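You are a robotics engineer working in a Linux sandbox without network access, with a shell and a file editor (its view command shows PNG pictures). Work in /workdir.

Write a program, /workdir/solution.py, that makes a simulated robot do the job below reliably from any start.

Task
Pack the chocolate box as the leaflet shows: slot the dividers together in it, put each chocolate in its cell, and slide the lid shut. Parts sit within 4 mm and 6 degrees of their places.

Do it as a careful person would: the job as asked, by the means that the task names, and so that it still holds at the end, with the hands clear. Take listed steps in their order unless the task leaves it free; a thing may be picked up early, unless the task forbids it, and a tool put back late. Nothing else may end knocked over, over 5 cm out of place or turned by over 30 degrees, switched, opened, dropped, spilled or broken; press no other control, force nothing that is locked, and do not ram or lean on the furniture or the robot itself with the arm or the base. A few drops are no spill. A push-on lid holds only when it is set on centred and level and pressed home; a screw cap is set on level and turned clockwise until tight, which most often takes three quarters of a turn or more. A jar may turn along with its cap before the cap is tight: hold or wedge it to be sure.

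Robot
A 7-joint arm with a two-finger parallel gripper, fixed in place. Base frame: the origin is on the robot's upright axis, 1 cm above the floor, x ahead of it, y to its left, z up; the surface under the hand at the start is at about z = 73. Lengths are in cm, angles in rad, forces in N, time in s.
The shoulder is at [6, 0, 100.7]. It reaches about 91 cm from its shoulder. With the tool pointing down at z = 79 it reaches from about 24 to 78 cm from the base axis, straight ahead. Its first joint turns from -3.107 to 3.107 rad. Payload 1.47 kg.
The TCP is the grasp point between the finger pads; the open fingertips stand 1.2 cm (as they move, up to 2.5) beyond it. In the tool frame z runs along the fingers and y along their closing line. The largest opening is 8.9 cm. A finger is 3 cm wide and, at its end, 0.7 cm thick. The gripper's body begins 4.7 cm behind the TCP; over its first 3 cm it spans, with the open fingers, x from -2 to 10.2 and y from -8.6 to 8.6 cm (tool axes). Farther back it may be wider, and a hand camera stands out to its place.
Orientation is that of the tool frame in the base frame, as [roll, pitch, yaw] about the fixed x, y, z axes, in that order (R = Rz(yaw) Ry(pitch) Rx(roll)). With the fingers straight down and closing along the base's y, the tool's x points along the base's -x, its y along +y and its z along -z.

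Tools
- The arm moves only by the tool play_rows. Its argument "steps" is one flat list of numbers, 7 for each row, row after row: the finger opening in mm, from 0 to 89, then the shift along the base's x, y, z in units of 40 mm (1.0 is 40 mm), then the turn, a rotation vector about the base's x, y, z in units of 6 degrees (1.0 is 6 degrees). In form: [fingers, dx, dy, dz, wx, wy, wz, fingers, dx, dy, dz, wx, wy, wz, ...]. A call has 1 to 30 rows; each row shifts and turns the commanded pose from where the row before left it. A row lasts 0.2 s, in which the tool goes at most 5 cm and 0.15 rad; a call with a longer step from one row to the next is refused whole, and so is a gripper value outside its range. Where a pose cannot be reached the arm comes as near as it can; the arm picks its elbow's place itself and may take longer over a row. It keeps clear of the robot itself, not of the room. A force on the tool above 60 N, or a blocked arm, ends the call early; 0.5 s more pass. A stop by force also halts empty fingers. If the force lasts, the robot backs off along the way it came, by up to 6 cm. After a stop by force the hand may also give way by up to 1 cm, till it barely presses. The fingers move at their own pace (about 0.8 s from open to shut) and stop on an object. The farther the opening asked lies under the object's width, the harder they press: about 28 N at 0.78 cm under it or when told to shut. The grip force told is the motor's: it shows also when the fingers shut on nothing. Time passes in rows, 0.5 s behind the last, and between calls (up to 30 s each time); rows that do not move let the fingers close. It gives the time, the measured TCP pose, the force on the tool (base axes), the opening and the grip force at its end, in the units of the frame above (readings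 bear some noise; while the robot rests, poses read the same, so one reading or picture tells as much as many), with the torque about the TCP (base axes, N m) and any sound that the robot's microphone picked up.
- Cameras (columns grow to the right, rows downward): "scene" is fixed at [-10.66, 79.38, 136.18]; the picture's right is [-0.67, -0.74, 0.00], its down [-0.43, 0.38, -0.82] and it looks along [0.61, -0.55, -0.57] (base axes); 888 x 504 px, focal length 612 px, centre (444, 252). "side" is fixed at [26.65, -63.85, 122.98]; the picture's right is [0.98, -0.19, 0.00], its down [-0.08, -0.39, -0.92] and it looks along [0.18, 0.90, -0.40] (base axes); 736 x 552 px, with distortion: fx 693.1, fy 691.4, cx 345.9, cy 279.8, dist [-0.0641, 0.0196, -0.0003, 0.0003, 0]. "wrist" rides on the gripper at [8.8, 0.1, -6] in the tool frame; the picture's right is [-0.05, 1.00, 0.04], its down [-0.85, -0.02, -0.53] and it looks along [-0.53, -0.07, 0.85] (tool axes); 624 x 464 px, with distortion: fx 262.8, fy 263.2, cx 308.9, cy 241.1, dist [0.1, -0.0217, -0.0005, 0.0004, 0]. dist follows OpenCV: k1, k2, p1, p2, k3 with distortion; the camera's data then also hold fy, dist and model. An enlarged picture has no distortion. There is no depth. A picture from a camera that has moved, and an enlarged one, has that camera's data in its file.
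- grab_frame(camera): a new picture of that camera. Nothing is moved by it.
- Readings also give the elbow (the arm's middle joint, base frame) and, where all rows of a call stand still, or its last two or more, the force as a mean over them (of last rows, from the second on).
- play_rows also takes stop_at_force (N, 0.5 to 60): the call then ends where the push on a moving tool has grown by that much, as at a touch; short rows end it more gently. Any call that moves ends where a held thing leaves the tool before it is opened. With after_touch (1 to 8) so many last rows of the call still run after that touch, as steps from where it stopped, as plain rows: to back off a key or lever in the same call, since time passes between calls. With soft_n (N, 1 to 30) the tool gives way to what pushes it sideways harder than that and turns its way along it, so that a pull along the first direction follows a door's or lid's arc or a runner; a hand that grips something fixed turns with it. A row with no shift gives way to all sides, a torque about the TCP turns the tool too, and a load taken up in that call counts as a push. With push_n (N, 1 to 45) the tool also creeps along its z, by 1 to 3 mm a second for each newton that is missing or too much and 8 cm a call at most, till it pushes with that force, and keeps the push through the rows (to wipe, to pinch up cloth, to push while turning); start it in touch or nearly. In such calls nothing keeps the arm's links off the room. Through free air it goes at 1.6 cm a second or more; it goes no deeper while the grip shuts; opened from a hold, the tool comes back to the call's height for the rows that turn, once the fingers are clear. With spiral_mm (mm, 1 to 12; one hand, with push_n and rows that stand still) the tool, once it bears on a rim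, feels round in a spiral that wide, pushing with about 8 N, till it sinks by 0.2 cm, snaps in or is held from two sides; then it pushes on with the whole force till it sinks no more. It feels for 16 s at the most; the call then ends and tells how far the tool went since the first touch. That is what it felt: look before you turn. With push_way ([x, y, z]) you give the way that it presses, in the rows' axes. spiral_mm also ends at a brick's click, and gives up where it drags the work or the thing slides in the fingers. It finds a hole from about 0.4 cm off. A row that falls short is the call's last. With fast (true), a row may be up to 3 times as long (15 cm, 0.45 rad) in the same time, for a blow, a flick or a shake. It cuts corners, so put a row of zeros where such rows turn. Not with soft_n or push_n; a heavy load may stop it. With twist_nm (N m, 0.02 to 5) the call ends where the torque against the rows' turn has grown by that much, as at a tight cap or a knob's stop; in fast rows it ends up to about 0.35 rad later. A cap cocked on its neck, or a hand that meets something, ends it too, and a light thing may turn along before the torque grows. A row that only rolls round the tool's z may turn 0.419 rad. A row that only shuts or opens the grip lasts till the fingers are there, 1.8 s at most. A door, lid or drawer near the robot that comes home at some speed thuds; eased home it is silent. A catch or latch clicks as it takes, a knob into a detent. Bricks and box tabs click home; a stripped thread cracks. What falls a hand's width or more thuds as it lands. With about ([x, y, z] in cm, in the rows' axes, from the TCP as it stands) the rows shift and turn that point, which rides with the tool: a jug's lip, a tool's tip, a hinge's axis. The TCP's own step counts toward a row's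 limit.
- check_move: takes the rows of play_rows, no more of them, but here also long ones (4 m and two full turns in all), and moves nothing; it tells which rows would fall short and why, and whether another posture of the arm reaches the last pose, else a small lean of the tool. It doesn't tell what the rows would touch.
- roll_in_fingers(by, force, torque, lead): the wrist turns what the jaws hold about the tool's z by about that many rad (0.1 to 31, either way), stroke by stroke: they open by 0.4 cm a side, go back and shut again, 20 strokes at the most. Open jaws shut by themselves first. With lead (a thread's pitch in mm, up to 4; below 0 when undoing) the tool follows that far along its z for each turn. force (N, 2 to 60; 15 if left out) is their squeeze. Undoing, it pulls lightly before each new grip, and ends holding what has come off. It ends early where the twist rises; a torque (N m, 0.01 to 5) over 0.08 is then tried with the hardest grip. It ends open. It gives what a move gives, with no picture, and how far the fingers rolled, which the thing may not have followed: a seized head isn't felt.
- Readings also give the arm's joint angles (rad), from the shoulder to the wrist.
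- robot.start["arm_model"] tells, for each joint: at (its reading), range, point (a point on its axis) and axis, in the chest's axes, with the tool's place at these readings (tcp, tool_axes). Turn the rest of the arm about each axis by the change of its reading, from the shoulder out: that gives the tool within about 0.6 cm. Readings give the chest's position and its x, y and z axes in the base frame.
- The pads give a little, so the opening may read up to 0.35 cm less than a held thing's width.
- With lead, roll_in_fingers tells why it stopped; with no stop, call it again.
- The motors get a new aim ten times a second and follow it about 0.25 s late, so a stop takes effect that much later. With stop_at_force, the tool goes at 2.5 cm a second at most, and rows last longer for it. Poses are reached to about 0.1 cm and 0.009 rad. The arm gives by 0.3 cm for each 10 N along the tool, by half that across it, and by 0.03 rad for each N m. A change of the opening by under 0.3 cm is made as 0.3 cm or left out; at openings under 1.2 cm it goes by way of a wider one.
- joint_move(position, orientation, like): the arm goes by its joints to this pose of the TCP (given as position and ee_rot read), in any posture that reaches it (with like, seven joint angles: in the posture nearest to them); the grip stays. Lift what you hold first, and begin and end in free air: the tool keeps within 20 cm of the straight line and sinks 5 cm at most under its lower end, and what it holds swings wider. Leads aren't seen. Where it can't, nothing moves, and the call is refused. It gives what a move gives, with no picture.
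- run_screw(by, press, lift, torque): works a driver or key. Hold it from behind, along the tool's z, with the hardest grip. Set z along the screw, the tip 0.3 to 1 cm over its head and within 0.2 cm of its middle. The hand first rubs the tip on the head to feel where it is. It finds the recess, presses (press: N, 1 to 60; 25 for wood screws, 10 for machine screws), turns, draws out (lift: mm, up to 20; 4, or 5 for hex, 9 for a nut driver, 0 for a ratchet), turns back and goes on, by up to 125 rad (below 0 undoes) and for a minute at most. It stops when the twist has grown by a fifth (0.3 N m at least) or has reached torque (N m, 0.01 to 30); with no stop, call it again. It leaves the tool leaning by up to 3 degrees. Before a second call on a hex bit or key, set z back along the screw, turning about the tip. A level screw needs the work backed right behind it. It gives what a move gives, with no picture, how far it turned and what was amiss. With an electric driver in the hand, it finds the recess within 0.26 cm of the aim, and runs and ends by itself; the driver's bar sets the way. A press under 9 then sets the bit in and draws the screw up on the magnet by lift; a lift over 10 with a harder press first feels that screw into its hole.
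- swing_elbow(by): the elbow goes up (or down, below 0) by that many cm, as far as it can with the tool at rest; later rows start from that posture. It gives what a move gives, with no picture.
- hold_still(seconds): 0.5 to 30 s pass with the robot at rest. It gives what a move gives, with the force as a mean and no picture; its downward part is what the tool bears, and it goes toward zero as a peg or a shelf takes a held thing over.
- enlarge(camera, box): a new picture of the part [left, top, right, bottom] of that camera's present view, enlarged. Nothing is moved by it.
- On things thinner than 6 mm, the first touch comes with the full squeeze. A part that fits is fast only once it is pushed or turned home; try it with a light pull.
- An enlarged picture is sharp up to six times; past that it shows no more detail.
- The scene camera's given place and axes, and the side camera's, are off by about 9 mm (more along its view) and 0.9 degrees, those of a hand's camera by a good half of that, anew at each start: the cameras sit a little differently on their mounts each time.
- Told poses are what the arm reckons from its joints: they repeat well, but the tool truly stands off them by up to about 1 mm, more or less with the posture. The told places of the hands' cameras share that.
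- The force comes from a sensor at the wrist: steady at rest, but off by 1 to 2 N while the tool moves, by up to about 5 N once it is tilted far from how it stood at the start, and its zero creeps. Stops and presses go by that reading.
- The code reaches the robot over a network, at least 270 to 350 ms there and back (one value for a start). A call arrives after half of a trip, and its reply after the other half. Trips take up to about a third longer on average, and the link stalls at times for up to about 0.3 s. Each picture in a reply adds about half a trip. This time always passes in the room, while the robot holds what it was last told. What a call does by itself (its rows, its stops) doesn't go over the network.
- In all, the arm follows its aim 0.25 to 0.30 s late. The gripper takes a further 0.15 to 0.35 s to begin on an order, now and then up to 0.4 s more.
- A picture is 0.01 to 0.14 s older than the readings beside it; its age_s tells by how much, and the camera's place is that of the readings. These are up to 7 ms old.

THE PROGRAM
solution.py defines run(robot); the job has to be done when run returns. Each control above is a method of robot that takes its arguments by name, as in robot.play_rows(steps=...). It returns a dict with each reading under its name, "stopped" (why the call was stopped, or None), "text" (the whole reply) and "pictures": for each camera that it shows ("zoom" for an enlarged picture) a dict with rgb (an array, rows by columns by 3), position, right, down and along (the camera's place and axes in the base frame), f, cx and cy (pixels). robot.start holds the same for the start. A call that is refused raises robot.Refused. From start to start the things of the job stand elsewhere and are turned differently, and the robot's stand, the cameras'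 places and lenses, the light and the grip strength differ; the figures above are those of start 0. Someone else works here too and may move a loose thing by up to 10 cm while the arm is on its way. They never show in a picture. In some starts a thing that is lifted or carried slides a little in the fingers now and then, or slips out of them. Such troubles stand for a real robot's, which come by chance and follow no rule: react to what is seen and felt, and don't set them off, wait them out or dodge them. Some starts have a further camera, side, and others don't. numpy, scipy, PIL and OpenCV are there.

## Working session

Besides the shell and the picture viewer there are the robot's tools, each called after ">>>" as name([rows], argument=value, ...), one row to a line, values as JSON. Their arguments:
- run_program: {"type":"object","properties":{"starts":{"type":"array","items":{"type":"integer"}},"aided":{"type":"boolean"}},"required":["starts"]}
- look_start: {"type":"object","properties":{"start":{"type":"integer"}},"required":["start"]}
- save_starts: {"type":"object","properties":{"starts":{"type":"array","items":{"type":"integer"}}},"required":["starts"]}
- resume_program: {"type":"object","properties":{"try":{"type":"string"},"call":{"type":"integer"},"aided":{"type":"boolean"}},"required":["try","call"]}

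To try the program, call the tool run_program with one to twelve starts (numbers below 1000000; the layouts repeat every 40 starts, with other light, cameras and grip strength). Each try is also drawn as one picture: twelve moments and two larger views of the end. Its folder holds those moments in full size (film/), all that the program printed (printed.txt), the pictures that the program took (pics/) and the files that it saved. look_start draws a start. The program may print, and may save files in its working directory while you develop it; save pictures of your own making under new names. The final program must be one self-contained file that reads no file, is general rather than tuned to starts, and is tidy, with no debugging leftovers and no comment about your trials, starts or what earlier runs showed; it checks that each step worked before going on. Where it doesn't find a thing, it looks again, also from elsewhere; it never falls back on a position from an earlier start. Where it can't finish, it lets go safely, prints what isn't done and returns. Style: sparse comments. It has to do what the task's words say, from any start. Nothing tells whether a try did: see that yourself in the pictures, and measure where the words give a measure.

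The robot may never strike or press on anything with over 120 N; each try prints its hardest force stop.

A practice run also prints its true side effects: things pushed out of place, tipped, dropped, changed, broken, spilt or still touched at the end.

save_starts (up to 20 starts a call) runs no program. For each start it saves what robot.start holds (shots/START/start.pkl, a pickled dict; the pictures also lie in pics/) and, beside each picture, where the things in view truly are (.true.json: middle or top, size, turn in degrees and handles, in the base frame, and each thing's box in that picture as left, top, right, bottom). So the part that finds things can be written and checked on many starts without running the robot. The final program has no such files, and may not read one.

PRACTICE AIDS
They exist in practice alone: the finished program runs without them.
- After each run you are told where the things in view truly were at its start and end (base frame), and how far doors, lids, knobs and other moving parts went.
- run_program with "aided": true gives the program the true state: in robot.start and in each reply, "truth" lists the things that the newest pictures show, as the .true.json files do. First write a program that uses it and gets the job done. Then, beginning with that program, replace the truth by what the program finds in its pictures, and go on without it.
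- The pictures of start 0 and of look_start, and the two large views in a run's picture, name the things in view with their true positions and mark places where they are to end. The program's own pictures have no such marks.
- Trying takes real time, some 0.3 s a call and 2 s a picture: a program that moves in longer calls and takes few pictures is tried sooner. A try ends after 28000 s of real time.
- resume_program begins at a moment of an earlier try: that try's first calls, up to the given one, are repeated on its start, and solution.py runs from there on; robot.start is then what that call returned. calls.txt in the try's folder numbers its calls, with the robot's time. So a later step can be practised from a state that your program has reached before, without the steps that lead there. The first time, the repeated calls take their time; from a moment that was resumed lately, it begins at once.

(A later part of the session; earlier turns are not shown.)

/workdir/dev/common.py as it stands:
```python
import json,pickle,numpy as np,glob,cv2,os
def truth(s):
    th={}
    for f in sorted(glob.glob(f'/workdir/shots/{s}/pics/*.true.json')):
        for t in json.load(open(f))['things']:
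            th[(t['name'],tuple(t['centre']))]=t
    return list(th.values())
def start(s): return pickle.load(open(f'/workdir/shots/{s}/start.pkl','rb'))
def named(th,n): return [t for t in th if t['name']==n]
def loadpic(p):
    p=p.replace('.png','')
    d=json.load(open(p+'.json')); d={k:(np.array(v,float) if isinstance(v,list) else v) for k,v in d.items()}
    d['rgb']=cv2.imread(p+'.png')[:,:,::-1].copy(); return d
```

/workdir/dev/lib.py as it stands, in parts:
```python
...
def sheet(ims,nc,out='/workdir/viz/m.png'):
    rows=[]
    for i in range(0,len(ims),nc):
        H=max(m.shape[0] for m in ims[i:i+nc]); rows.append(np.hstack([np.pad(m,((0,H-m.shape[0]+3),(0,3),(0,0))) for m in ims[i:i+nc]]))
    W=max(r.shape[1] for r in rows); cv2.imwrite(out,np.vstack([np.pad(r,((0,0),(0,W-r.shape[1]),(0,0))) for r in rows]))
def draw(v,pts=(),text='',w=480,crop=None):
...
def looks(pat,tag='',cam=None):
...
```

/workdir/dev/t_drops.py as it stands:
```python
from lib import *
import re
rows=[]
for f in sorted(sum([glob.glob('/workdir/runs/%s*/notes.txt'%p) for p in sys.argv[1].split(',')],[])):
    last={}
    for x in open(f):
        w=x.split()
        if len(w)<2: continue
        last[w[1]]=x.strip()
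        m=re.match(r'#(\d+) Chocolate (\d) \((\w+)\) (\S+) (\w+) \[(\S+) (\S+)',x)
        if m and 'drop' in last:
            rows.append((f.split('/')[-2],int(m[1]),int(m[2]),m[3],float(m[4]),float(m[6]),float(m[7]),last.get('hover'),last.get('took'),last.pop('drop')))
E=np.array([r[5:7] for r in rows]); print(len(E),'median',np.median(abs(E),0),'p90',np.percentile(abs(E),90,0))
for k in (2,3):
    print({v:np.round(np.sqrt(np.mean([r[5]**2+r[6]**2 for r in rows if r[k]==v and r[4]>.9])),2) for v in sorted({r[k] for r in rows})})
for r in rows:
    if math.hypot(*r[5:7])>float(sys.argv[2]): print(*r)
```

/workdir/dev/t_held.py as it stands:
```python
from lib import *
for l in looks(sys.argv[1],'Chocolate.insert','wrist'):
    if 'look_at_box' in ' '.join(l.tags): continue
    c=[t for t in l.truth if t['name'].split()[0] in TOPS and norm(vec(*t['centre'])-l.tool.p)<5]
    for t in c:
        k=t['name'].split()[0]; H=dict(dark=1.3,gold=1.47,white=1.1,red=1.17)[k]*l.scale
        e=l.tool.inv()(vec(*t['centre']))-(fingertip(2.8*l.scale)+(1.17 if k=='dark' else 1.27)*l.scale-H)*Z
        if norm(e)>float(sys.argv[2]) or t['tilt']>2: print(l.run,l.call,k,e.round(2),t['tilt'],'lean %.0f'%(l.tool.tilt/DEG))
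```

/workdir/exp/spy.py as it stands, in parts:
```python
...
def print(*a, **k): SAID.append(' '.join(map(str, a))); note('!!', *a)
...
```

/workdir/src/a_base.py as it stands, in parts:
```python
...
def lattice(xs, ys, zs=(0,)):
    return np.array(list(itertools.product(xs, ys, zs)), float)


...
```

>>> run_program(starts=[9,10,11,12,13,14,15,16,17,18,19,20], aided=true)

```text
start 9: the program ran to its end; ended at 696 s after 376 calls; force stops 0; side effects: none; picture: runs/025_start9/film.png
truly, at the start (base frame, cm): chocolate box middle [47.4, 37.6, 76.7], turned 104.0 degrees; long divider middle [32.9, 59.5, 76.3], turned 13.0 degrees; short divider middle [31.8, 54.9, 76.3], turned -170.0 degrees; short divider middle [32.6, 53.1, 76.3], turned -170.0 degrees; short divider middle [33.2, 49.4, 76.3], turned 10.0 degrees; dark chocolate truffle middle [48.8, 18.4, 76.3], turned 91.0 degrees; gold foil praline middle [54.1, 5.6, 76.4], turned -83.0 degrees; white chocolate praline middle [51.8, 10.8, 76.0], turned -139.0 degrees; red foil praline middle [58.2, 4.9, 76.1], turned -157.0 degrees; white chocolate praline middle [58.4, 16.4, 76.0], turned 48.0 degrees; red foil praline middle [62.4, 3.3, 76.1], turned 91.0 degrees; dark chocolate truffle middle [54.5, 19.3, 76.3], turned -85.0 degrees; gold foil praline middle [61.5, 10.7, 76.4], turned 112.0 degrees; sliding lid middle [66.7, 32.8, 76.6], turned -85.0 degrees; divider block middle [32.2, 55.0, 75.1], turned -80.0 degrees
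truly, at the end (base frame, cm): chocolate box middle [47.7, 37.0, 76.7], turned 124.0 degrees; long divider middle [47.7, 37.0, 76.2], turned 124.0 degrees; short divider middle [47.7, 37.0, 76.2], turned -146.0 degrees; short divider middle [50.2, 33.2, 76.2], turned -146.0 degrees; short divider middle [45.1, 40.8, 76.2], turned 34.0 degrees; dark chocolate truffle middle [49.6, 30.2, 76.1], turned 100.0 degrees; gold foil praline middle [45.9, 44.0, 76.3], turned -45.0 degrees; white chocolate praline middle [44.6, 37.7, 75.9], turned -115.0 degrees; red foil praline middle [50.9, 36.3, 76.0], turned -120.0 degrees; white chocolate praline middle [53.4, 32.7, 75.9], turned 77.0 degrees; red foil praline middle [41.9, 41.4, 76.0], turned 125.0 degrees; dark chocolate truffle middle [48.3, 40.2, 76.1], turned -48.0 degrees; gold foil praline middle [46.9, 33.9, 76.3], turned 135.0 degrees; sliding lid middle [47.5, 37.3, 79.0], turned 124.0 degrees; divider block middle [32.2, 55.0, 75.1], turned -80.0 degrees; lid rest middle [68.9, 32.1, 75.0], turned -55.0 degrees
0 troubles; The box is packed and its lid is shut.

start 10: the program ran to its end; ended at 761 s after 443 calls; force stops 0; side effects: none; picture: runs/025_start10/film.png
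truly, at the start (base frame, cm): chocolate box middle [43.0, 45.2, 75.5], turned -83.0 degrees; long divider middle [16.7, 62.7, 74.6], turned 65.0 degrees; short divider middle [23.7, 60.6, 75.2], turned -86.0 degrees; short divider middle [27.5, 60.9, 75.2], turned -86.0 degrees; short divider middle [29.7, 61.7, 75.2], turned -87.0 degrees; dark chocolate truffle middle [47.6, 17.1, 75.1], turned 53.0 degrees; gold foil praline middle [57.1, 11.9, 75.3], turned -87.0 degrees; white chocolate praline middle [52.2, 13.6, 74.9], turned -174.0 degrees; red foil praline middle [62.0, 7.4, 75.0], turned 82.0 degrees; white chocolate praline middle [53.8, 19.0, 74.9], turned -136.0 degrees; red foil praline middle [64.8, 12.5, 75.0], turned -79.0 degrees; dark chocolate truffle middle [48.9, 22.4, 75.1], turned -119.0 degrees; gold foil praline middle [59.5, 16.6, 75.3], turned -23.0 degrees; sliding lid middle [69.5, 35.8, 75.4], turned -53.0 degrees; chocolate platter middle [55.4, 16.7, 73.5], turned -32.0 degrees; lid rest middle [69.8, 31.9, 73.8], turned -65.0 degrees
truly, at the end (base frame, cm): chocolate box middle [42.4, 52.3, 75.5], turned -83.0 degrees; long divider middle [42.4, 52.3, 75.1], turned 97.0 degrees; short divider middle [42.9, 47.8, 75.1], turned -173.0 degrees; short divider middle [42.4, 52.3, 75.1], turned -173.0 degrees; short divider middle [41.8, 56.8, 75.1], turned -173.0 degrees; dark chocolate truffle middle [40.4, 49.7, 75.0], turned 42.0 degrees; gold foil praline middle [44.4, 54.7, 75.1], turned -101.0 degrees; white chocolate praline middle [45.1, 50.4, 74.7], turned 180.0 degrees; red foil praline middle [39.8, 54.0, 74.8], turned 77.0 degrees; white chocolate praline middle [39.3, 58.7, 74.7], turned -141.0 degrees; red foil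 praline middle [45.5, 45.7, 74.8], turned -89.0 degrees; dark chocolate truffle middle [44.2, 58.7, 75.0], turned -143.0 degrees; gold foil praline middle [41.0, 45.1, 75.1], turned -27.0 degrees; sliding lid middle [42.4, 51.9, 77.9], turned -83.0 degrees; divider block middle [25.6, 60.7, 74.0], turned 4.0 degrees; chocolate box leaflet middle [56.1, 68.0, 85.8], turned -52.0 degrees
1 troubles; The box is packed and its lid is shut.

start 11: the program ran to its end; ended at 699 s after 387 calls; force stops 0; side effects: none; picture: runs/025_start11/film.png
truly, at the start (base frame, cm): chocolate box middle [51.6, 42.6, 75.8], turned 84.0 degrees; long divider middle [31.5, 61.6, 75.5], turned 17.0 degrees; short divider middle [35.7, 59.5, 75.5], turned -166.0 degrees; short divider middle [34.1, 56.7, 75.5], turned -160.0 degrees; short divider middle [34.3, 54.5, 75.5], turned -154.0 degrees; dark chocolate truffle middle [62.7, 4.0, 75.4], turned -128.0 degrees; gold foil praline middle [68.9, 8.6, 75.5], turned 134.0 degrees; white chocolate praline middle [57.4, 15.5, 75.1], turned -69.0 degrees; red foil praline middle [54.0, 17.9, 75.2], turned 32.0 degrees; white chocolate praline middle [58.7, 9.7, 75.1], turned 34.0 degrees; red foil praline middle [60.0, 19.2, 75.2], turned -155.0 degrees; dark chocolate truffle middle [56.8, 23.7, 75.4], turned -129.0 degrees; gold foil praline middle [63.5, 14.1, 75.5], turned -86.0 degrees; sliding lid middle [77.1, 19.2, 75.8], turned 137.0 degrees; chocolate platter middle [60.5, 14.5, 73.8], turned -58.0 degrees
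truly, at the end (base frame, cm): chocolate box middle [52.5, 42.4, 75.8], turned 145.0 degrees; long divider middle [52.5, 42.4, 75.4], turned 145.0 degrees; short divider middle [48.9, 45.0, 75.4], turned -125.0 degrees; short divider middle [56.1, 39.9, 75.4], turned -125.0 degrees; short divider middle [52.5, 42.4, 75.4], turned -125.0 degrees; dark chocolate truffle middle [56.5, 36.6, 75.3], turned -83.0 degrees; gold foil praline middle [48.4, 48.1, 75.4], turned 168.0 degrees; white chocolate praline middle [59.3, 40.5, 75.0], turned -4.0 degrees; red foil praline middle [55.7, 43.0, 75.1], turned 96.0 degrees; white chocolate praline middle [49.5, 41.7, 75.0], turned 75.0 degrees; red foil praline middle [45.7, 44.3, 75.1], turned -115.0 degrees; dark chocolate truffle middle [52.0, 45.5, 75.3], turned -100.0 degrees; gold foil praline middle [53.0, 39.3, 75.4], turned -59.0 degrees; sliding lid middle [52.2, 42.7, 78.1], turned 145.0 degrees; divider block middle [33.5, 58.3, 74.3], turned -69.0 degrees; chocolate platter middle [60.5, 14.5, 73.8], turned -58.0 degrees
0 troubles; The box is packed and its lid is shut.

start 12: the program ran to its end; ended at 991 s after 411 calls; force stops 0; side effects: none; picture: runs/025_start12/film.png
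truly, at the start (base frame, cm): chocolate box middle [25.8, 52.6, 76.0], turned -154.0 degrees; long divider middle [3.8, 73.1, 75.7], turned 84.0 degrees; short divider middle [8.9, 70.7, 75.7], turned -90.0 degrees; short divider middle [10.9, 70.5, 75.7], turned -86.0 degrees; short divider middle [16.3, 70.7, 75.7], turned -90.0 degrees; dark chocolate truffle middle [38.8, 32.3, 75.6], turned 152.0 degrees; gold foil praline middle [33.7, 41.0, 75.7], turned -23.0 degrees; white chocolate praline middle [34.6, 35.3, 75.3], turned 32.0 degrees; red foil praline middle [40.8, 39.0, 75.4], turned -176.0 degrees; white chocolate praline middle [39.6, 26.7, 75.3], turned 139.0 degrees; red foil praline middle [44.8, 26.7, 75.4], turned -55.0 degrees; dark chocolate truffle middle [38.4, 43.7, 75.6], turned -70.0 degrees; gold foil praline middle [43.2, 31.6, 75.7], turned 31.0 degrees; sliding lid middle [56.3, 41.8, 75.8], turned -54.0 degrees; chocolate platter middle [40.0, 33.9, 74.0], turned -60.0 degrees; lid rest middle [58.1, 38.0, 74.3], turned -81.0 degrees
truly, at the end (base frame, cm): chocolate box middle [25.8, 52.6, 76.0], turned -154.0 degrees; long divider middle [9.9, 64.5, 75.2], turned 74.0 degrees; short divider middle [8.8, 70.6, 75.7], turned -90.0 degrees; short divider middle [11.1, 70.6, 75.0], turned -90.0 degrees; short divider middle [16.3, 70.7, 75.7], turned -90.0 degrees; dark chocolate truffle middle [38.8, 32.3, 75.6], turned 152.0 degrees; gold foil praline middle [33.7, 41.0, 75.7], turned -23.0 degrees; white chocolate praline middle [34.6, 35.3, 75.3], turned 32.0 degrees; red foil praline middle [40.8, 39.0, 75.4], turned -176.0 degrees; white chocolate praline middle [39.6, 26.7, 75.3], turned 139.0 degrees; red foil praline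 middle [44.8, 26.7, 75.4], turned -55.0 degrees; dark chocolate truffle middle [38.4, 43.7, 75.6], turned -70.0 degrees; gold foil praline middle [43.2, 31.6, 75.7], turned 31.0 degrees; sliding lid middle [56.3, 41.8, 75.8], turned -54.0 degrees; divider block middle [10.8, 70.7, 74.5], turned 0.0 degrees; chocolate platter middle [40.0, 33.9, 74.0], turned -60.0 degrees
6 troubles; Not done from this step on. The long divider: it did not work after several attempts.

start 13: the program ran to its end; ended at 669 s after 363 calls; force stops 0; side effects: none; picture: runs/025_start13/film.png
truly, at the start (base frame, cm): chocolate box middle [39.0, 36.2, 76.8], turned -149.0 degrees; long divider middle [10.4, 65.2, 76.4], turned 79.0 degrees; short divider middle [16.9, 60.0, 76.4], turned -102.0 degrees; short divider middle [19.5, 62.1, 76.4], turned -95.0 degrees; short divider middle [24.2, 60.0, 76.4], turned -94.0 degrees; dark chocolate truffle middle [68.8, 19.4, 76.3], turned -6.0 degrees; gold foil praline middle [62.0, 20.3, 76.5], turned 13.0 degrees; white chocolate praline middle [50.7, 20.8, 76.1], turned -145.0 degrees; red foil praline middle [56.4, 29.5, 76.2], turned 153.0 degrees; white chocolate praline middle [65.9, 26.6, 76.1], turned -103.0 degrees; red foil praline middle [58.1, 22.8, 76.2], turned -152.0 degrees; dark chocolate truffle middle [49.8, 28.1, 76.3], turned -54.0 degrees; gold foil praline middle [62.1, 29.1, 76.5], turned -99.0 degrees; sliding lid middle [44.8, 11.3, 76.6], turned 149.0 degrees; lid rest middle [43.4, 11.6, 75.1], turned -42.0 degrees; chocolate platter middle [60.0, 25.0, 74.8], turned -5.0 degrees
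truly, at the end (base frame, cm): chocolate box middle [39.8, 38.3, 76.8], turned -171.0 degrees; long divider middle [39.8, 38.2, 76.3], turned 9.0 degrees; short divider middle [39.8, 38.2, 76.3], turned -81.0 degrees; short divider middle [44.3, 39.0, 76.3], turned -81.0 degrees; short divider middle [35.3, 37.6, 76.3], turned -81.0 degrees; dark chocolate truffle middle [46.7, 36.9, 76.2], turned -105.0 degrees; gold foil praline middle [42.3, 36.3, 76.4], turned 111.0 degrees; white chocolate praline middle [37.8, 35.7, 76.0], turned -80.0 degrees; red foil praline middle [33.5, 34.9, 76.1], turned -139.0 degrees; white chocolate praline middle [46.1, 41.7, 76.0], turned -36.0 degrees; red foil praline middle [41.7, 40.9, 76.1], turned -81.0 degrees; dark chocolate truffle middle [37.1, 40.3, 76.2], turned 15.0 degrees; gold foil praline middle [32.7, 39.6, 76.4], turned -2.0 degrees; sliding lid middle [39.4, 38.2, 79.1], turned -171.0 degrees; lid rest middle [43.4, 11.6, 75.1], turned -42.0 degrees; chocolate box leaflet middle [48.7, 63.9, 87.5], turned -50.0 degrees
0 troubles; The box is packed and its lid is shut.

start 14: the program ran to its end; ended at 686 s after 373 calls; force stops 0; side effects: none; picture: runs/025_start14/film.png
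truly, at the start (base frame, cm): chocolate box middle [28.4, 43.4, 75.8], turned -91.0 degrees; long divider middle [12.2, 65.9, 75.5], turned 34.0 degrees; short divider middle [15.1, 61.6, 75.5], turned -145.0 degrees; short divider middle [17.1, 58.8, 75.5], turned -145.0 degrees; short divider middle [19.1, 55.9, 75.5], turned -145.0 degrees; dark chocolate truffle middle [51.1, 38.8, 75.4], turned -58.0 degrees; gold foil praline middle [64.3, 37.7, 75.6], turned 64.0 degrees; white chocolate praline middle [64.2, 42.1, 75.2], turned -60.0 degrees; red foil praline middle [69.7, 38.0, 75.3], turned -139.0 degrees; white chocolate praline middle [56.8, 45.1, 75.2], turned 116.0 degrees; red foil praline middle [67.1, 45.6, 75.3], turned -68.0 degrees; dark chocolate truffle middle [52.4, 46.2, 75.4], turned 169.0 degrees; gold foil praline middle [56.1, 37.9, 75.6], turned -144.0 degrees; sliding lid middle [42.6, 25.9, 75.8], turned 19.0 degrees; lid rest middle [45.1, 26.6, 74.3], turned -8.0 degrees
truly, at the end (base frame, cm): chocolate box middle [28.5, 44.2, 75.8], turned -81.0 degrees; long divider middle [28.5, 44.1, 75.4], turned 99.0 degrees; short divider middle [27.8, 48.4, 75.4], turned -171.0 degrees; short divider middle [29.2, 39.9, 75.4], turned -171.0 degrees; short divider middle [28.6, 44.2, 75.4], turned -170.0 degrees; dark chocolate truffle middle [26.8, 41.7, 75.3], turned -104.0 degrees; gold foil praline middle [27.3, 37.5, 75.5], turned 7.0 degrees; white chocolate praline middle [25.5, 50.0, 75.1], turned -82.0 degrees; red foil praline middle [31.9, 38.6, 75.2], turned -167.0 degrees; white chocolate praline middle [31.2, 42.4, 75.1], turned 118.0 degrees; red foil praline middle [26.1, 46.3, 75.2], turned -95.0 degrees; dark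 chocolate truffle middle [29.7, 50.9, 75.3], turned 133.0 degrees; gold foil praline middle [30.4, 46.5, 75.5], turned -174.0 degrees; sliding lid middle [28.6, 43.8, 78.0], turned -81.0 degrees; lid rest middle [45.0, 26.6, 74.3], turned -8.0 degrees; divider block middle [16.1, 60.2, 74.3], turned -54.0 degrees
0 troubles; The box is packed and its lid is shut.

start 15: the program ran to its end; ended at 874 s after 535 calls; force stops 0; side effects: none; picture: runs/025_start15/film.png
truly, at the start (base frame, cm): chocolate box middle [33.6, 43.7, 77.1], turned 29.0 degrees; long divider middle [7.1, 65.1, 76.8], turned 49.0 degrees; short divider middle [11.6, 61.6, 76.8], turned -140.0 degrees; short divider middle [14.0, 58.7, 76.8], turned -140.0 degrees; short divider middle [16.4, 55.9, 76.8], turned 40.0 degrees; dark chocolate truffle middle [46.7, 17.0, 76.7], turned -19.0 degrees; gold foil praline middle [46.7, 7.1, 76.8], turned 120.0 degrees; white chocolate praline middle [42.0, 14.8, 76.4], turned -155.0 degrees; red foil praline middle [50.0, 4.4, 76.5], turned -175.0 degrees; white chocolate praline middle [39.9, 20.3, 76.4], turned 165.0 degrees; red foil praline middle [54.4, 4.7, 76.5], turned -16.0 degrees; dark chocolate truffle middle [45.9, 21.4, 76.7], turned 79.0 degrees; gold foil praline middle [51.6, 14.2, 76.8], turned 133.0 degrees; sliding lid middle [50.5, 33.5, 77.0], turned -12.0 degrees; chocolate platter middle [47.3, 12.5, 75.1], turned -56.0 degrees
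truly, at the end (base frame, cm): chocolate box middle [22.7, 46.9, 77.1], turned -26.0 degrees; long divider middle [22.7, 46.9, 76.7], turned -26.0 degrees; short divider middle [18.7, 48.9, 76.7], turned -116.0 degrees; short divider middle [22.7, 46.9, 76.7], turned -116.0 degrees; short divider middle [26.7, 45.0, 76.7], turned 64.0 degrees; dark chocolate truffle middle [23.5, 43.9, 76.6], turned 15.0 degrees; gold foil praline middle [28.2, 41.6, 76.7], turned -159.0 degrees; white chocolate praline middle [15.5, 47.8, 76.3], turned -109.0 degrees; red foil praline middle [19.7, 45.7, 76.4], turned -114.0 degrees; white chocolate praline middle [25.6, 48.0, 76.3], turned -160.0 degrees; red foil praline middle [30.3, 45.7, 76.4], turned 31.0 degrees; dark chocolate truffle middle [17.3, 52.2, 76.6], turned 63.0 degrees; gold foil praline middle [21.7, 49.8, 76.7], turned 180.0 degrees; sliding lid middle [23.0, 46.8, 79.4], turned -26.0 degrees; lid rest middle [52.1, 33.7, 75.4], turned -60.0 degrees; divider block middle [11.3, 61.5, 75.5], turned -51.0 degrees
2 troubles; The box is packed and its lid is shut.

start 16: the program ran to its end; ended at 713 s after 365 calls; force stops 0; side effects: none; picture: runs/025_start16/film.png
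truly, at the start (base frame, cm): chocolate box middle [35.7, 37.2, 75.7], turned 19.0 degrees; long divider middle [19.4, 60.4, 75.4], turned 13.0 degrees; short divider middle [18.6, 58.7, 75.4], turned -165.0 degrees; short divider middle [19.5, 55.2, 75.4], turned -165.0 degrees; short divider middle [20.0, 49.8, 75.4], turned -173.0 degrees; dark chocolate truffle middle [52.9, 7.0, 75.3], turned -33.0 degrees; gold foil praline middle [46.8, 10.1, 75.5], turned -31.0 degrees; white chocolate praline middle [56.9, 2.0, 75.1], turned -92.0 degrees; red foil praline middle [44.0, 16.7, 75.2], turned 134.0 degrees; white chocolate praline middle [54.2, 10.9, 75.1], turned -165.0 degrees; red foil praline middle [61.9, 6.7, 75.2], turned 60.0 degrees; dark chocolate truffle middle [49.1, 18.4, 75.3], turned -166.0 degrees; gold foil praline middle [52.1, 14.5, 75.5], turned 42.0 degrees; sliding lid middle [69.3, 19.1, 75.4], turned -160.0 degrees; chocolate platter middle [51.9, 11.0, 73.8], turned -43.0 degrees
truly, at the end (base frame, cm): chocolate box middle [34.6, 37.9, 75.7], turned -21.0 degrees; long divider middle [34.6, 37.9, 75.3], turned -21.0 degrees; short divider middle [38.7, 36.3, 75.3], turned 69.0 degrees; short divider middle [34.6, 37.9, 75.3], turned 69.0 degrees; short divider middle [30.5, 39.5, 75.3], turned 69.0 degrees; dark chocolate truffle middle [35.9, 35.1, 75.2], turned -29.0 degrees; gold foil praline middle [33.5, 40.8, 75.3], turned 30.0 degrees; white chocolate praline middle [37.6, 39.2, 74.9], turned -26.0 degrees; red foil praline middle [41.5, 37.5, 75.0], turned -170.0 degrees; white chocolate praline middle [27.9, 38.2, 74.9], turned -112.0 degrees; red foil praline middle [31.8, 36.6, 75.0], turned 134.0 degrees; dark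 chocolate truffle middle [29.3, 42.4, 75.2], turned -66.0 degrees; gold foil praline middle [40.1, 33.4, 75.3], turned 141.0 degrees; sliding lid middle [34.9, 37.8, 78.0], turned -21.0 degrees; chocolate platter middle [51.9, 11.0, 73.8], turned -43.0 degrees; divider block middle [19.1, 56.8, 74.2], turned -74.0 degrees
0 troubles; The box is packed and its lid is shut.

start 17: the program ran to its end; ended at 691 s after 369 calls; force stops 0; side effects: none; picture: runs/025_start17/film.png
truly, at the start (base frame, cm): chocolate box middle [54.6, 20.7, 75.5], turned -142.0 degrees; long divider middle [39.4, 57.5, 75.1], turned 10.0 degrees; short divider middle [41.3, 52.6, 75.1], turned -179.0 degrees; short divider middle [41.4, 49.1, 75.1], turned -179.0 degrees; short divider middle [41.4, 45.6, 75.1], turned -179.0 degrees; dark chocolate truffle middle [66.8, -9.1, 75.1], turned -87.0 degrees; gold foil praline middle [69.2, -1.2, 75.2], turned -65.0 degrees; white chocolate praline middle [70.1, -13.6, 74.9], turned -101.0 degrees; red foil praline middle [65.6, 3.5, 75.0], turned 29.0 degrees; white chocolate praline middle [61.4, 0.9, 74.9], turned 83.0 degrees; red foil praline middle [63.5, -14.6, 75.0], turned -143.0 degrees; dark chocolate truffle middle [61.2, -9.5, 75.1], turned -41.0 degrees; gold foil praline middle [62.6, -4.0, 75.2], turned -174.0 degrees; sliding lid middle [49.5, -6.7, 75.1], turned -168.0 degrees; lid rest middle [49.1, -4.9, 73.9], turned 102.0 degrees; chocolate platter middle [65.5, -4.8, 73.6], turned 101.0 degrees
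truly, at the end (base frame, cm): chocolate box middle [55.1, 21.3, 75.5], turned -121.0 degrees; long divider middle [55.1, 21.3, 75.0], turned 59.0 degrees; short divider middle [57.3, 25.0, 75.0], turned 149.0 degrees; short divider middle [52.9, 17.7, 75.0], turned 149.0 degrees; short divider middle [55.1, 21.3, 75.0], turned 149.0 degrees; dark chocolate truffle middle [52.1, 20.5, 74.9], turned -105.0 degrees; gold foil praline middle [58.1, 22.0, 75.1], turned -100.0 degrees; white chocolate praline middle [55.9, 18.3, 74.7], turned -116.0 degrees; red foil praline middle [54.4, 24.2, 74.8], turned 2.0 degrees; white chocolate praline middle [56.5, 27.9, 74.7], turned 49.0 degrees; red foil praline middle [53.7, 14.5, 74.8], turned -159.0 degrees; dark chocolate truffle middle [60.3, 25.5, 74.9], turned -62.0 degrees; gold foil praline middle [49.9, 16.8, 75.1], turned 172.0 degrees; sliding lid middle [54.9, 21.0, 77.6], turned -121.0 degrees; lid rest middle [49.2, -4.8, 73.9], turned 102.0 degrees; chocolate platter middle [65.5, -4.8, 73.6], turned 101.0 degrees
0 troubles; The box is packed and its lid is shut.

start 18: the program ran to its end; ended at 736 s after 395 calls; force stops 0; side effects: none; picture: runs/025_start18/film.png
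truly, at the start (base frame, cm): chocolate box middle [38.6, 44.5, 75.4], turned 113.0 degrees; long divider middle [13.7, 53.7, 75.1], turned 37.0 degrees; short divider middle [13.6, 52.5, 75.1], turned -139.0 degrees; short divider middle [15.2, 49.7, 75.1], turned -135.0 degrees; short divider middle [17.6, 47.6, 75.1], turned -142.0 degrees; dark chocolate truffle middle [43.4, 4.0, 75.0], turned 96.0 degrees; gold foil praline middle [49.0, 3.9, 75.2], turned 78.0 degrees; white chocolate praline middle [38.8, 13.1, 74.8], turned 37.0 degrees; red foil praline middle [33.4, 18.0, 74.9], turned -176.0 degrees; white chocolate praline middle [39.9, 21.9, 74.8], turned 27.0 degrees; red foil praline middle [41.7, 18.2, 74.9], turned 116.0 degrees; dark chocolate truffle middle [41.1, 8.9, 75.0], turned -28.0 degrees; gold foil praline middle [45.1, 11.2, 75.2], turned -22.0 degrees; sliding lid middle [57.7, 28.0, 75.0], turned -57.0 degrees; divider block middle [14.9, 49.8, 73.9], turned -49.0 degrees
truly, at the end (base frame, cm): chocolate box middle [39.5, 43.8, 75.4], turned 143.0 degrees; long divider middle [39.5, 43.8, 75.0], turned 143.0 degrees; short divider middle [43.0, 41.2, 75.0], turned -127.0 degrees; short divider middle [39.6, 43.8, 75.0], turned -127.0 degrees; short divider middle [36.1, 46.4, 75.0], turned -127.0 degrees; dark chocolate truffle middle [43.4, 38.2, 74.9], turned 154.0 degrees; gold foil praline middle [39.9, 40.7, 75.1], turned 120.0 degrees; white chocolate praline middle [46.1, 41.7, 74.7], turned 77.0 degrees; red foil praline middle [42.7, 44.3, 74.8], turned -157.0 degrees; white chocolate praline middle [36.6, 43.3, 74.7], turned 59.0 degrees; red foil praline middle [33.1, 45.9, 74.8], turned 86.0 degrees; dark chocolate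 truffle middle [39.0, 46.8, 74.9], turned 53.0 degrees; gold foil praline middle [35.8, 49.6, 75.1], turned 20.0 degrees; sliding lid middle [39.3, 44.0, 77.6], turned 143.0 degrees; divider block middle [15.0, 49.8, 73.9], turned -49.0 degrees; chocolate box leaflet middle [52.9, 68.2, 87.6], turned -42.0 degrees
1 troubles; The box is packed and its lid is shut.

start 19: the program ran to its end; ended at 762 s after 392 calls; force stops 0; side effects: none; picture: runs/025_start19/film.png
truly, at the start (base frame, cm): chocolate box middle [25.7, 38.3, 76.7], turned 179.0 degrees; long divider middle [3.2, 58.9, 76.3], turned 52.0 degrees; short divider middle [4.1, 56.6, 76.3], turned -130.0 degrees; short divider middle [8.9, 54.4, 76.3], turned -134.0 degrees; short divider middle [9.7, 52.0, 76.3], turned -130.0 degrees; dark chocolate truffle middle [55.6, 19.5, 76.3], turned -20.0 degrees; gold foil praline middle [52.1, 16.7, 76.4], turned -89.0 degrees; white chocolate praline middle [42.8, 25.0, 76.0], turned -17.0 degrees; red foil praline middle [46.7, 20.5, 76.1], turned -105.0 degrees; white chocolate praline middle [50.0, 28.4, 76.0], turned 0.0 degrees; red foil praline middle [51.3, 22.9, 76.1], turned 175.0 degrees; dark chocolate truffle middle [41.4, 32.4, 76.3], turned 11.0 degrees; gold foil praline middle [46.2, 35.6, 76.4], turned -140.0 degrees; sliding lid middle [60.6, 42.2, 76.6], turned -29.0 degrees; chocolate platter middle [48.2, 26.0, 74.7], turned -56.0 degrees
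truly, at the end (base frame, cm): chocolate box middle [26.6, 38.5, 76.7], turned -180.0 degrees; long divider middle [26.6, 38.5, 76.3], turned -180.0 degrees; short divider middle [22.3, 38.4, 76.3], turned -90.0 degrees; short divider middle [31.0, 38.5, 76.3], turned -90.0 degrees; short divider middle [26.6, 38.5, 76.3], turned -90.0 degrees; dark chocolate truffle middle [25.0, 40.7, 76.2], turned 54.0 degrees; gold foil praline middle [20.2, 40.7, 76.3], turned -26.0 degrees; white chocolate praline middle [33.2, 40.7, 75.9], turned 51.0 degrees; red foil praline middle [28.9, 40.7, 76.0], turned -51.0 degrees; white chocolate praline middle [24.5, 36.3, 75.9], turned 49.0 degrees; red foil praline middle [20.2, 36.2, 76.0], turned -130.0 degrees; dark chocolate truffle middle [33.3, 36.1, 76.2], turned 53.0 degrees; gold foil praline middle [28.8, 36.1, 76.3], turned -90.0 degrees; sliding lid middle [26.3, 38.4, 78.9], turned -180.0 degrees; divider block middle [5.5, 55.4, 75.2], turned -40.0 degrees; chocolate platter middle [48.3, 25.9, 74.7], turned -56.0 degrees
3 troubles; The box is packed and its lid is shut.

start 20: the program ran to its end; ended at 892 s after 509 calls; force stops 0; side effects: none; picture: runs/025_start20/film.png
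truly, at the start (base frame, cm): chocolate box middle [42.2, 43.8, 76.8], turned -69.0 degrees; long divider middle [28.7, 71.3, 76.5], turned 10.0 degrees; short divider middle [29.0, 65.6, 76.5], turned -163.0 degrees; short divider middle [30.1, 62.0, 76.5], turned -163.0 degrees; short divider middle [31.2, 58.4, 76.5], turned 17.0 degrees; dark chocolate truffle middle [52.0, 28.0, 76.4], turned -108.0 degrees; gold foil praline middle [62.5, 28.7, 76.6], turned 167.0 degrees; white chocolate praline middle [57.1, 26.2, 76.2], turned 132.0 degrees; red foil praline middle [66.2, 13.2, 76.3], turned 33.0 degrees; white chocolate praline middle [60.9, 21.1, 76.2], turned -44.0 degrees; red foil praline middle [68.8, 20.5, 76.3], turned -136.0 degrees; dark chocolate truffle middle [56.9, 30.9, 76.4], turned 170.0 degrees; gold foil praline middle [64.0, 24.2, 76.6], turned 99.0 degrees; sliding lid middle [81.2, 36.4, 76.7], turned 0.0 degrees; chocolate platter middle [61.7, 23.7, 74.8], turned -44.0 degrees
truly, at the end (base frame, cm): chocolate box middle [35.4, 59.3, 76.8], turned -63.0 degrees; long divider middle [35.4, 59.3, 76.4], turned 117.0 degrees; short divider middle [33.4, 63.3, 76.4], turned -153.0 degrees; short divider middle [37.4, 55.3, 76.4], turned -153.0 degrees; short divider middle [35.4, 59.3, 76.4], turned 27.0 degrees; dark chocolate truffle middle [34.4, 66.6, 76.3], turned -114.0 degrees; gold foil praline middle [36.3, 62.4, 76.4], turned 118.0 degrees; white chocolate praline middle [30.1, 64.5, 76.0], turned 133.0 degrees; red foil praline middle [40.5, 54.4, 76.1], turned 45.0 degrees; white chocolate praline middle [38.5, 58.4, 76.0], turned -33.0 degrees; red foil praline middle [32.4, 60.3, 76.1], turned -122.0 degrees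; dark chocolate truffle middle [34.4, 56.2, 76.3], turned 134.0 degrees; gold foil praline middle [36.3, 52.2, 76.4], turned 99.0 degrees; sliding lid middle [42.0, 45.7, 79.0], turned -65.0 degrees; divider block middle [24.0, 73.1, 75.2], turned -63.0 degrees; chocolate box leaflet middle [60.2, 76.6, 87.3], turned -45.0 degrees
0 troubles; Not done from this step on. The lid: it did not work after several attempts.
```

```bash
cd /workdir/dev; python judge.py 025 9; sed -n 1,12p ../runs/025_start10/notes.txt | cut -c1-140;  sed -n 1,24p ../runs/025_start12/notes.txt | cut -c1-140
```

```text
025_start10 BAD div 0.07/1 choc 0.70/0 lid 0.11/0
     #334 !! lid blocked 0.16 -0.013
     #349 !! lid blocked 0.30 -0.09
     #366 !! lid blocked 0.02 -0.12
     #381 !! lid blocked 0.45 -0.08
     #384 !! The lid: the lid does not enter the grooves.
025_start11 OK  div 0.07/0 choc 0.18/0 lid 0.13/0
     #133 blocked [0.008 0.03 2.41] [-0.50 -0.30 3.20]
025_start12 BAD div 21.05/82 choc 22.62/0 lid 32.67/80
     #30 !! The long divider: the part slipped out of the fingers.
     #97 !! unwind [2.91 -0.14 -0.74 1.77 -0.13 1.09 0.09]
     #98 !! unwind [2.35 0.38 -0.72 1.75 -0.04 0.81 0.11]
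     #107 !! The long divider: no such divider is to be seen.
     #173 !! unwind [2.93 -0.14 -0.76 1.76 -0.12 1.10 0.08]
     #174 !! unwind [2.33 0.38 -0.70 1.75 -0.05 0.81 0.12]
     #183 !! The long divider: no such divider is to be seen.
     #247 !! unwind [2.92 -0.15 -0.75 1.78 -0.13 1.09 0.09]
     #248 !! unwind [2.33 0.38 -0.70 1.75 -0.05 0.81 0.12]
025_start13 OK  div 0.12/1 choc 0.24/0 lid 0.10/0
025_start14 BAD div 0.11/0 choc 0.42/0 lid 0.12/0
025_start15 BAD div 0.07/1 choc 0.67/0 lid 0.04/0
     #318 !! Chocolate 8 (white): the chocolate is no longer where it was.
     #367 !! lid blocked 0.16 2.45
     #397 !! lid blocked 0.30 -0.28
     #415 !! lid blocked 0.02 0.66
     #432 !! lid blocked 0.45 -0.22
     #435 !! The lid: the lid does not enter the grooves.
     #445 box searched 0.99 [5.26 -4.38 0.014]
     #473 !! lid blocked 0.16 2.40
     #488 !! lid blocked 0.30 0.04
025_start16 OK  div 0.05/0 choc 0.35/0 lid 0.02/0
025_start17 OK  div 0.10/0 choc 0.22/0 lid 0.11/0
     #2 !! unwind [2.28 -1.65 -0.57 1.77 -1.56 2.50 -3.05]
025_start18 OK  div 0.10/0 choc 0.20/0 lid 0.05/0
     #110 !! Short divider 2: the part slipped out of the fingers.
025_start19 BAD div 0.12/0 choc 0.59/0 lid 0.11/0
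     #196 !! Chocolate 3 (gold): the fingers did not get hold of the part.
     #210 !! Chocolate 3 (gold): the fingers did not get hold of the part.
     #223 !! Chocolate 3 (gold): the fingers did not get hold of the part.
025_start20 BAD div 0.06/0 choc 0.29/0 lid 14.80/2
     #313 dragged [1.20 -0.10 4.00] None
     #352 box searched 0.93 [-2.71 6.64 0.007]
     #424 box searched 0.97 [-2.25 4.86 0.003]
     #493 box searched 0.97 [-2.00 3.79 0.04]
     #509 !! Not done from this step on. The lid: it did not work after several attempts.
025_start9 OK  div 0.08/0 choc 0.19/0 lid 0.06/0
#19 calibration 0.98 19.24 [43.04 45.21 73.19] -82.86 [0.64 0.10 0.65]
#25 dividers 4
#25 grip [-2.26 0.000 1.34] 0.000 0
#27 hover 0.97
#29 took 0.29 0.29 19.80 [-0.06 -0.008 -0.03]
#33 box 1.00 [-0.007 0.014 0.005]
#34 aligned scene 0.95 [0.57 0.74 0.13]
#35 aligned side 0.89 [0.26 -0.19 0.42]
#35 in hand 1.00 [0.007 0.011 -0.20] [-0.000 0.03 -0.003]
#39 lower 4.20 [0.005 -0.02 3.63] 0.000
#46 lower 2.80 [-0.02 -0.011 2.28] -0.20
#49 lower 1.40 [-0.02 0.009 0.96] 0.10
#18 calibration 0.95 18.93 [25.90 52.63 73.69] -153.55 [-0.56 0.18 0.14]
#24 dividers 4
#24 grip [-2.65 0.000 1.30] 10.00 0
#26 hover 0.93
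#28 took 0.28 0.29 25.40 [-0.013 0.04 0.05]
#30 !! The long divider: the part slipped out of the fingers.
#30 at [12.53 61.96 84.22] 68.50 stopped in row 7: the held thing left the tool; the commanded pose is now the measured one
#33 box 1.00 [-0.013 -0.008 0.004]
#33 The long divider 0.27 -0.09 0.03
#37 dividers 3
#41 dividers 3
#45 dividers 0
#55 dividers 3
#59 dividers 0
#73 dividers 3
#77 dividers 0
#88 dividers 3
#92 dividers 0
#97 !! unwind [2.91 -0.14 -0.74 1.77 -0.13 1.09 0.09]
#98 !! unwind [2.35 0.38 -0.72 1.75 -0.04 0.81 0.11]
#103 dividers 3
#107 dividers 1
#107 !! The long divider: no such divider is to be seen.
#107 at [54.73 59.04 93.32] 251.30 None
```

```bash
cd /workdir/dev; awk '/Chocolate 8/{f=1} f' ../runs/025_start20/notes.txt | grep -v aligned | cut -c1-110 | head -60
```

```text
#306 Chocolate 8 (white) 1.00 True [-0.03 0.08 -0.000]
#310 lid 0.98
#313 dragged [1.20 -0.10 4.00] None
#316 box 1.00 [-0.002 -0.03 -0.04]
#316 lid at 0.06 4.45
#320 lid 0.90
#320 lid grip 4.89 30.00 0 0.50
#322 hover 1.00
#324 took 5.12 4.89 21.70 [-0.07 -0.08 -0.07]
#330 lid in hand 2 111 0.68 [0.002 0.11 -0.10] [-0.02 0.000 -0.011]
#337 lid in hand 2 111 0.77 [0.010 -0.005 -0.005] [0.003 0.001 0.000]
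#340 shoved 0.44 [-0.62 -0.08 0.000]
#343 shoved 0.46 [-3.95 -0.22 0.000]
#346 shoved 0.37 [-3.25 -0.10 0.000]
#350 box 0.46 [-0.54 1.29 -0.04]
#352 box searched 0.93 [-2.71 6.64 0.007]
#354 box 1.00 [-0.03 0.002 0.008]
#354 lid at 0.45 8.84
#358 pushed [0.60 -0.40 1.10] None
#362 box 1.00 [0.012 0.007 -0.011]
#362 lid at 0.40 8.84
#367 lid 0.95
#367 lid grip 1.17 0.000 0 4.90
#369 hover 0.92
#372 took 1.40 1.17 21.90 [0.03 0.03 -0.03]
#376 lid in hand 1 2 0.95 [0.04 0.03 -0.54] [0.019 -0.03 0.002]
#378 lid in hand 2 2 0.53 [-0.009 -0.16 -0.013] [0.007 -0.002 0.001]
#385 lid in hand 1 2 0.91 [0.03 -0.22 -0.007] [-0.02 0.006 0.005]
#387 lid in hand 2 2 0.48 [-0.04 0.05 0.23] [0.006 0.007 -0.002]
#393 lid in hand 1 2 0.89 [0.019 -0.13 -0.33] [-0.008 -0.011 0.003]
#395 lid in hand 2 2 0.42 [0.001 0.12 -0.18] [0.004 -0.009 -0.004]
#401 lid in hand 1 2 0.89 [0.001 -0.015 -0.22] [-0.007 -0.009 -0.002]
#403 lid in hand 2 2 0.35 [0.03 0.21 -0.25] [0.003 -0.008 -0.007]
#412 shoved 0.47 [-1.79 -0.17 0.000]
#415 shoved 0.38 [-1.57 -0.09 0.000]
#418 shoved 0.39 [-2.39 -0.013 0.000]
#422 box 0.46 [-0.61 1.26 -0.06]
#424 box searched 0.97 [-2.25 4.86 0.003]
#426 box 0.89 [-0.06 0.02 0.004]
#426 lid at 0.47 8.82
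#429 pushed [0.10 -0.10 1.60] None
#433 box 0.89 [0.017 0.014 -0.04]
#433 lid at 0.44 8.82
#437 lid 0.92
#437 lid grip 1.17 0.000 0 1.68
#440 hover 0.91
#443 took 1.35 1.17 21.90 [-0.012 0.011 -0.010]
#447 lid in hand 1 2 0.91 [0.015 0.018 -0.51] [0.012 -0.03 0.001]
#449 lid in hand 2 2 0.19 [-0.04 -0.14 -0.27] [0.000 -0.010 0.003]
#454 lid in hand 1 2 0.91 [0.10 -0.11 -0.002] [-0.013 0.005 0.003]
#456 lid in hand 2 2 0.21 [-0.001 0.02 0.03] [0.010 0.010 -0.011]
#463 lid in hand 1 2 0.89 [0.001 -0.04 -0.23] [-0.007 -0.008 0.001]
#465 lid in hand 2 2 0.23 [-0.000 0.03 -0.002] [0.016 0.003 -0.004]
#472 lid in hand 1 2 0.87 [-0.03 -0.09 -0.22] [-0.005 -0.008 0.001]
#474 lid in hand 2 2 0.25 [-0.000 0.26 0.19] [0.008 -0.002 0.002]
#481 shoved 0.44 [-1.74 -0.07 0.000]
#484 shoved 0.36 [-3.23 -0.27 0.000]
#487 shoved 0.32 [-3.38 -0.28 0.000]
#491 box 0.49 [-0.73 1.20 0.000]
#493 box searched 0.97 [-2.00 3.79 0.04]
```

```bash
cd /workdir/dev; python t_drops.py 025 0.27 | cut -c1-200; python t_held.py 025 0.4; grep -h held ../runs/025*/notes.txt | awk -F'[][]' '{split($2,a," "); if (a[1]^2+a[2]^2>0.04) print}' | grep -v left; for s in 10 15 19; do echo $s; grep held ../runs/025_start$s/notes.txt | tr '\n' ' '; done
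```

```text
88 median [0.05 0.06] p90 [0.196 0.15 ]
{1: 0.17, 2: 0.14, 3: 0.07, 4: 0.25, 5: 0.12, 6: 0.18, 7: 0.15, 8: 0.12}
{'dark': 0.22, 'gold': 0.1, 'red': 0.16, 'white': 0.13}
025_start10 194 2 white 1.0 -0.26 0.15 #180 hover 1.00 [-0.09 -0.12 0.000] 0.000 #183 took 2.65 2.75 5.80 [0.03 -0.03 0.014] #190 drop [0.08 0.05 -0.03] None 6.30
025_start10 231 4 dark 0.93 0.59 0.19 #220 hover 1.00 [-0.05 -0.007 0.000] 0.000 #222 took 2.65 2.75 5.90 [0.010 0.04 -0.008] #227 drop [0.020 0.04 0.11] None 4.50
025_start11 225 2 white 0.79 -0.27 0.011 #214 hover 1.00 [-0.07 0.007 0.000] 0.000 #216 took 2.48 2.69 7.00 [-0.09 -0.020 0.05] #221 drop [0.007 -0.04 -0.03] None 7.60
025_start14 190 1 red 1.0 -0.38 0.24 #173 hover 0.93 [-0.08 -0.07 0.000] 15.00 #176 took 2.44 2.59 10.30 [-0.002 -0.015 0.06] #186 drop [0.05 0.012 0.10] None 9.60
025_start14 305 7 red 1.0 -0.37 0.1 #291 hover 0.96 [-0.04 -0.05 0.000] 20.00 #293 took 2.47 2.59 9.00 [-0.017 0.009 0.07] #300 drop [-0.000 0.05 0.04] None 9.60
025_start15 254 4 dark 1.0 -0.38 0.16 #242 hover 1.00 [0.04 -0.03 0.000] 0.000 #245 took 2.56 2.71 7.50 [0.013 -0.05 -0.004] #250 drop [0.10 -0.05 0.06] None 7.60
025_start16 319 8 white 1.0 0.24 0.15 #307 hover 1.00 [0.004 -0.05 0.000] 0.000 #310 took 2.48 2.68 5.70 [-0.11 -0.04 0.09] #315 drop [0.020 0.03 -0.02] None 4.70
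025_start19 305 6 dark 1.0 -0.52 -0.06 #292 hover 1.00 [-0.007 0.019 0.000] 0.000 #294 took 2.41 2.65 4.50 [0.014 -0.04 0.11] #301 drop [0.007 0.06 -0.019] None 5.60
#164 held 0.60 [-0.71 0.000 -0.001]
#206 held 0.64 [-0.79 -0.03 -0.002]
#274 held 0.79 [-0.77 -0.05 -0.004]
#336 held 0.71 [-0.69 -0.09 -0.003]
#257 held 0.86 [-0.69 -0.013 -0.001]
#294 held 0.80 [-0.75 0.003 0.002]
#311 held 0.69 [-0.72 0.02 -0.001]
#204 held 0.86 [-0.52 0.019 -0.000]
#223 held 0.85 [-0.71 0.03 0.003]
#242 held 0.47 [-0.30 0.44 -0.001]
#185 held 0.64 [-0.70 -0.04 -0.006]
#206 held 0.80 [-0.66 -0.05 -0.006]
#228 held 0.80 [-0.74 -0.05 -0.003]
#179 held 0.69 [-0.52 -0.30 0.000]
#197 held 0.87 [-0.47 -0.18 -0.000]
#216 held 0.93 [-0.52 -0.14 -0.000]
#179 held 0.60 [-0.57 0.11 -0.002]
#197 held 0.73 [-0.64 0.15 -0.002]
#215 held 0.83 [-0.66 0.11 0.000]
#279 held 0.71 [-0.65 0.05 -0.000]
#298 held 0.44 [0.46 -0.34 0.003]
#319 held 0.93 [-0.67 0.02 -0.003]
#346 held 0.80 [-0.69 0.07 -0.005]
#278 held 0.77 [-0.79 0.013 0.002]
#339 held 0.80 [-0.71 0.05 0.002]
#161 held 0.69 [-0.73 0.08 -0.003]
#182 held 0.75 [-0.69 0.08 -0.002]
#202 held 1.00 [-0.67 0.10 -0.003]
#254 held 0.73 [-0.72 -0.16 0.001]
#294 held 0.86 [-0.68 -0.10 0.000]
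10
#164 held 0.60 [-0.71 0.000 -0.001] #186 held 1.00 [0.05 0.04 0.000] #206 held 0.64 [-0.79 -0.03 -0.002] #225 held 1.00 [0.11 0.04 0.000] #244 held 0.77 [-0.05 0.012 -0.000] #263 held 1.00 [0.002 0.07 0.000] #283 held 1.00 [-0.03 0.07 -0.000] #305 held 1.00 [-0.06 -0.03 -0.000] 15
#185 held 0.64 [-0.70 -0.04 -0.006] #206 held 0.80 [-0.66 -0.05 -0.006] #228 held 0.80 [-0.74 -0.05 -0.003] #248 held 0.93 [-0.10 0.013 -0.000] #266 held 0.87 [0.04 0.05 -0.000] #285 held 1.00 [-0.08 0.03 -0.000] #303 held 1.00 [0.05 0.015 -0.000] #334 held 1.00 [0.07 0.020 0.000] 19
#162 held 1.00 [-0.08 0.03 0.000] #181 held 1.00 [-0.05 0.018 0.000] #240 held 0.83 [-0.11 0.013 -0.000] #259 held 1.00 [-0.04 0.04 0.000] #278 held 0.77 [-0.79 0.013 0.002] #297 held 0.89 [-0.08 0.04 0.000] #317 held 1.00 [-0.07 0.03 0.000] #339 held 0.80 [-0.71 0.05 0.002] 
```

```bash
cd /workdir/dev; cat > /tmp/a.py <<'E'
from lib import *
for r,ids in (('024_start6',(167,187,209,231,253)),('024_start35',(170,188,228,250,270,292,312))):
    C=pickle.load(open('/workdir/runs/%s/calls.pkl'%r,'rb'))
    for i in ids: print(r,i,[(C[j-1]['force'],C[j-1]['torque']) for j in (i-2,i)])
ims=[]
for l in looks('025_start10','Chocolate.insert','wrist'):
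    ims.append(draw(l.view,[],l.step,w=380,crop=l.tool(lattice((-3,3),(-4,4),(0,4)))))
for l in list(looks('025_start10','Chocolate.fetch','wrist'))[2::3][:4]:
    ims.append(draw(l.view,[],l.step,w=380))
sheet(ims[:4]+ims[8:],4)
E
PYTHONPATH=$PYTHONPATH:. python /tmp/a.py
```

```text
024_start6 167 [([0.1, -0.1, 2.0], [-0.06, 0.04, 0.0]), ([1.4, 0.0, 2.0], [-0.06, -0.05, -0.01])]
024_start6 187 [([-0.2, 0.0, 2.3], [0.0, 0.02, -0.01]), ([1.5, -0.3, 2.4], [0.04, -0.01, 0.0])]
024_start6 209 [([0.5, -0.5, 2.4], [-0.03, 0.01, -0.01]), ([1.6, -0.5, 2.7], [-0.07, 0.01, -0.01])]
024_start6 231 [([-0.7, -0.3, 2.7], [0.0, 0.06, 0.01]), ([1.4, 0.8, 3.3], [0.1, 0.01, 0.0])]
024_start6 253 [([-0.9, -1.2, 2.6], [0.05, 0.0, 0.0]), ([1.0, -0.5, 2.3], [0.07, -0.07, 0.0])]
024_start35 170 [([0.2, 0.5, 1.6], [-0.06, -0.06, 0.0]), ([0.6, 0.0, 2.5], [-0.09, -0.05, 0.0])]
024_start35 188 [([-0.4, 0.5, 1.9], [-0.03, -0.07, 0.0]), ([0.0, -0.1, 2.8], [-0.05, -0.06, -0.01])]
024_start35 228 [([0.5, 0.6, 1.7], [-0.01, -0.02, 0.0]), ([0.2, 0.8, 2.4], [-0.02, 0.0, 0.0])]
024_start35 250 [([-0.6, -0.2, 3.2], [-0.03, -0.01, 0.0]), ([-0.1, 1.3, 3.5], [0.0, -0.05, 0.01])]
024_start35 270 [([0.6, 0.4, 1.4], [0.0, 0.0, 0.01]), ([-0.1, 1.0, 2.3], [0.0, -0.04, 0.01])]
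024_start35 292 [([-0.2, 0.0, 3.3], [-0.06, 0.04, 0.0]), ([-0.4, 1.6, 3.3], [-0.05, -0.02, 0.0])]
024_start35 312 [([0.4, 0.6, 2.0], [-0.03, -0.01, 0.02]), ([0.1, 1.2, 2.8], [-0.02, -0.04, 0.01])]
```

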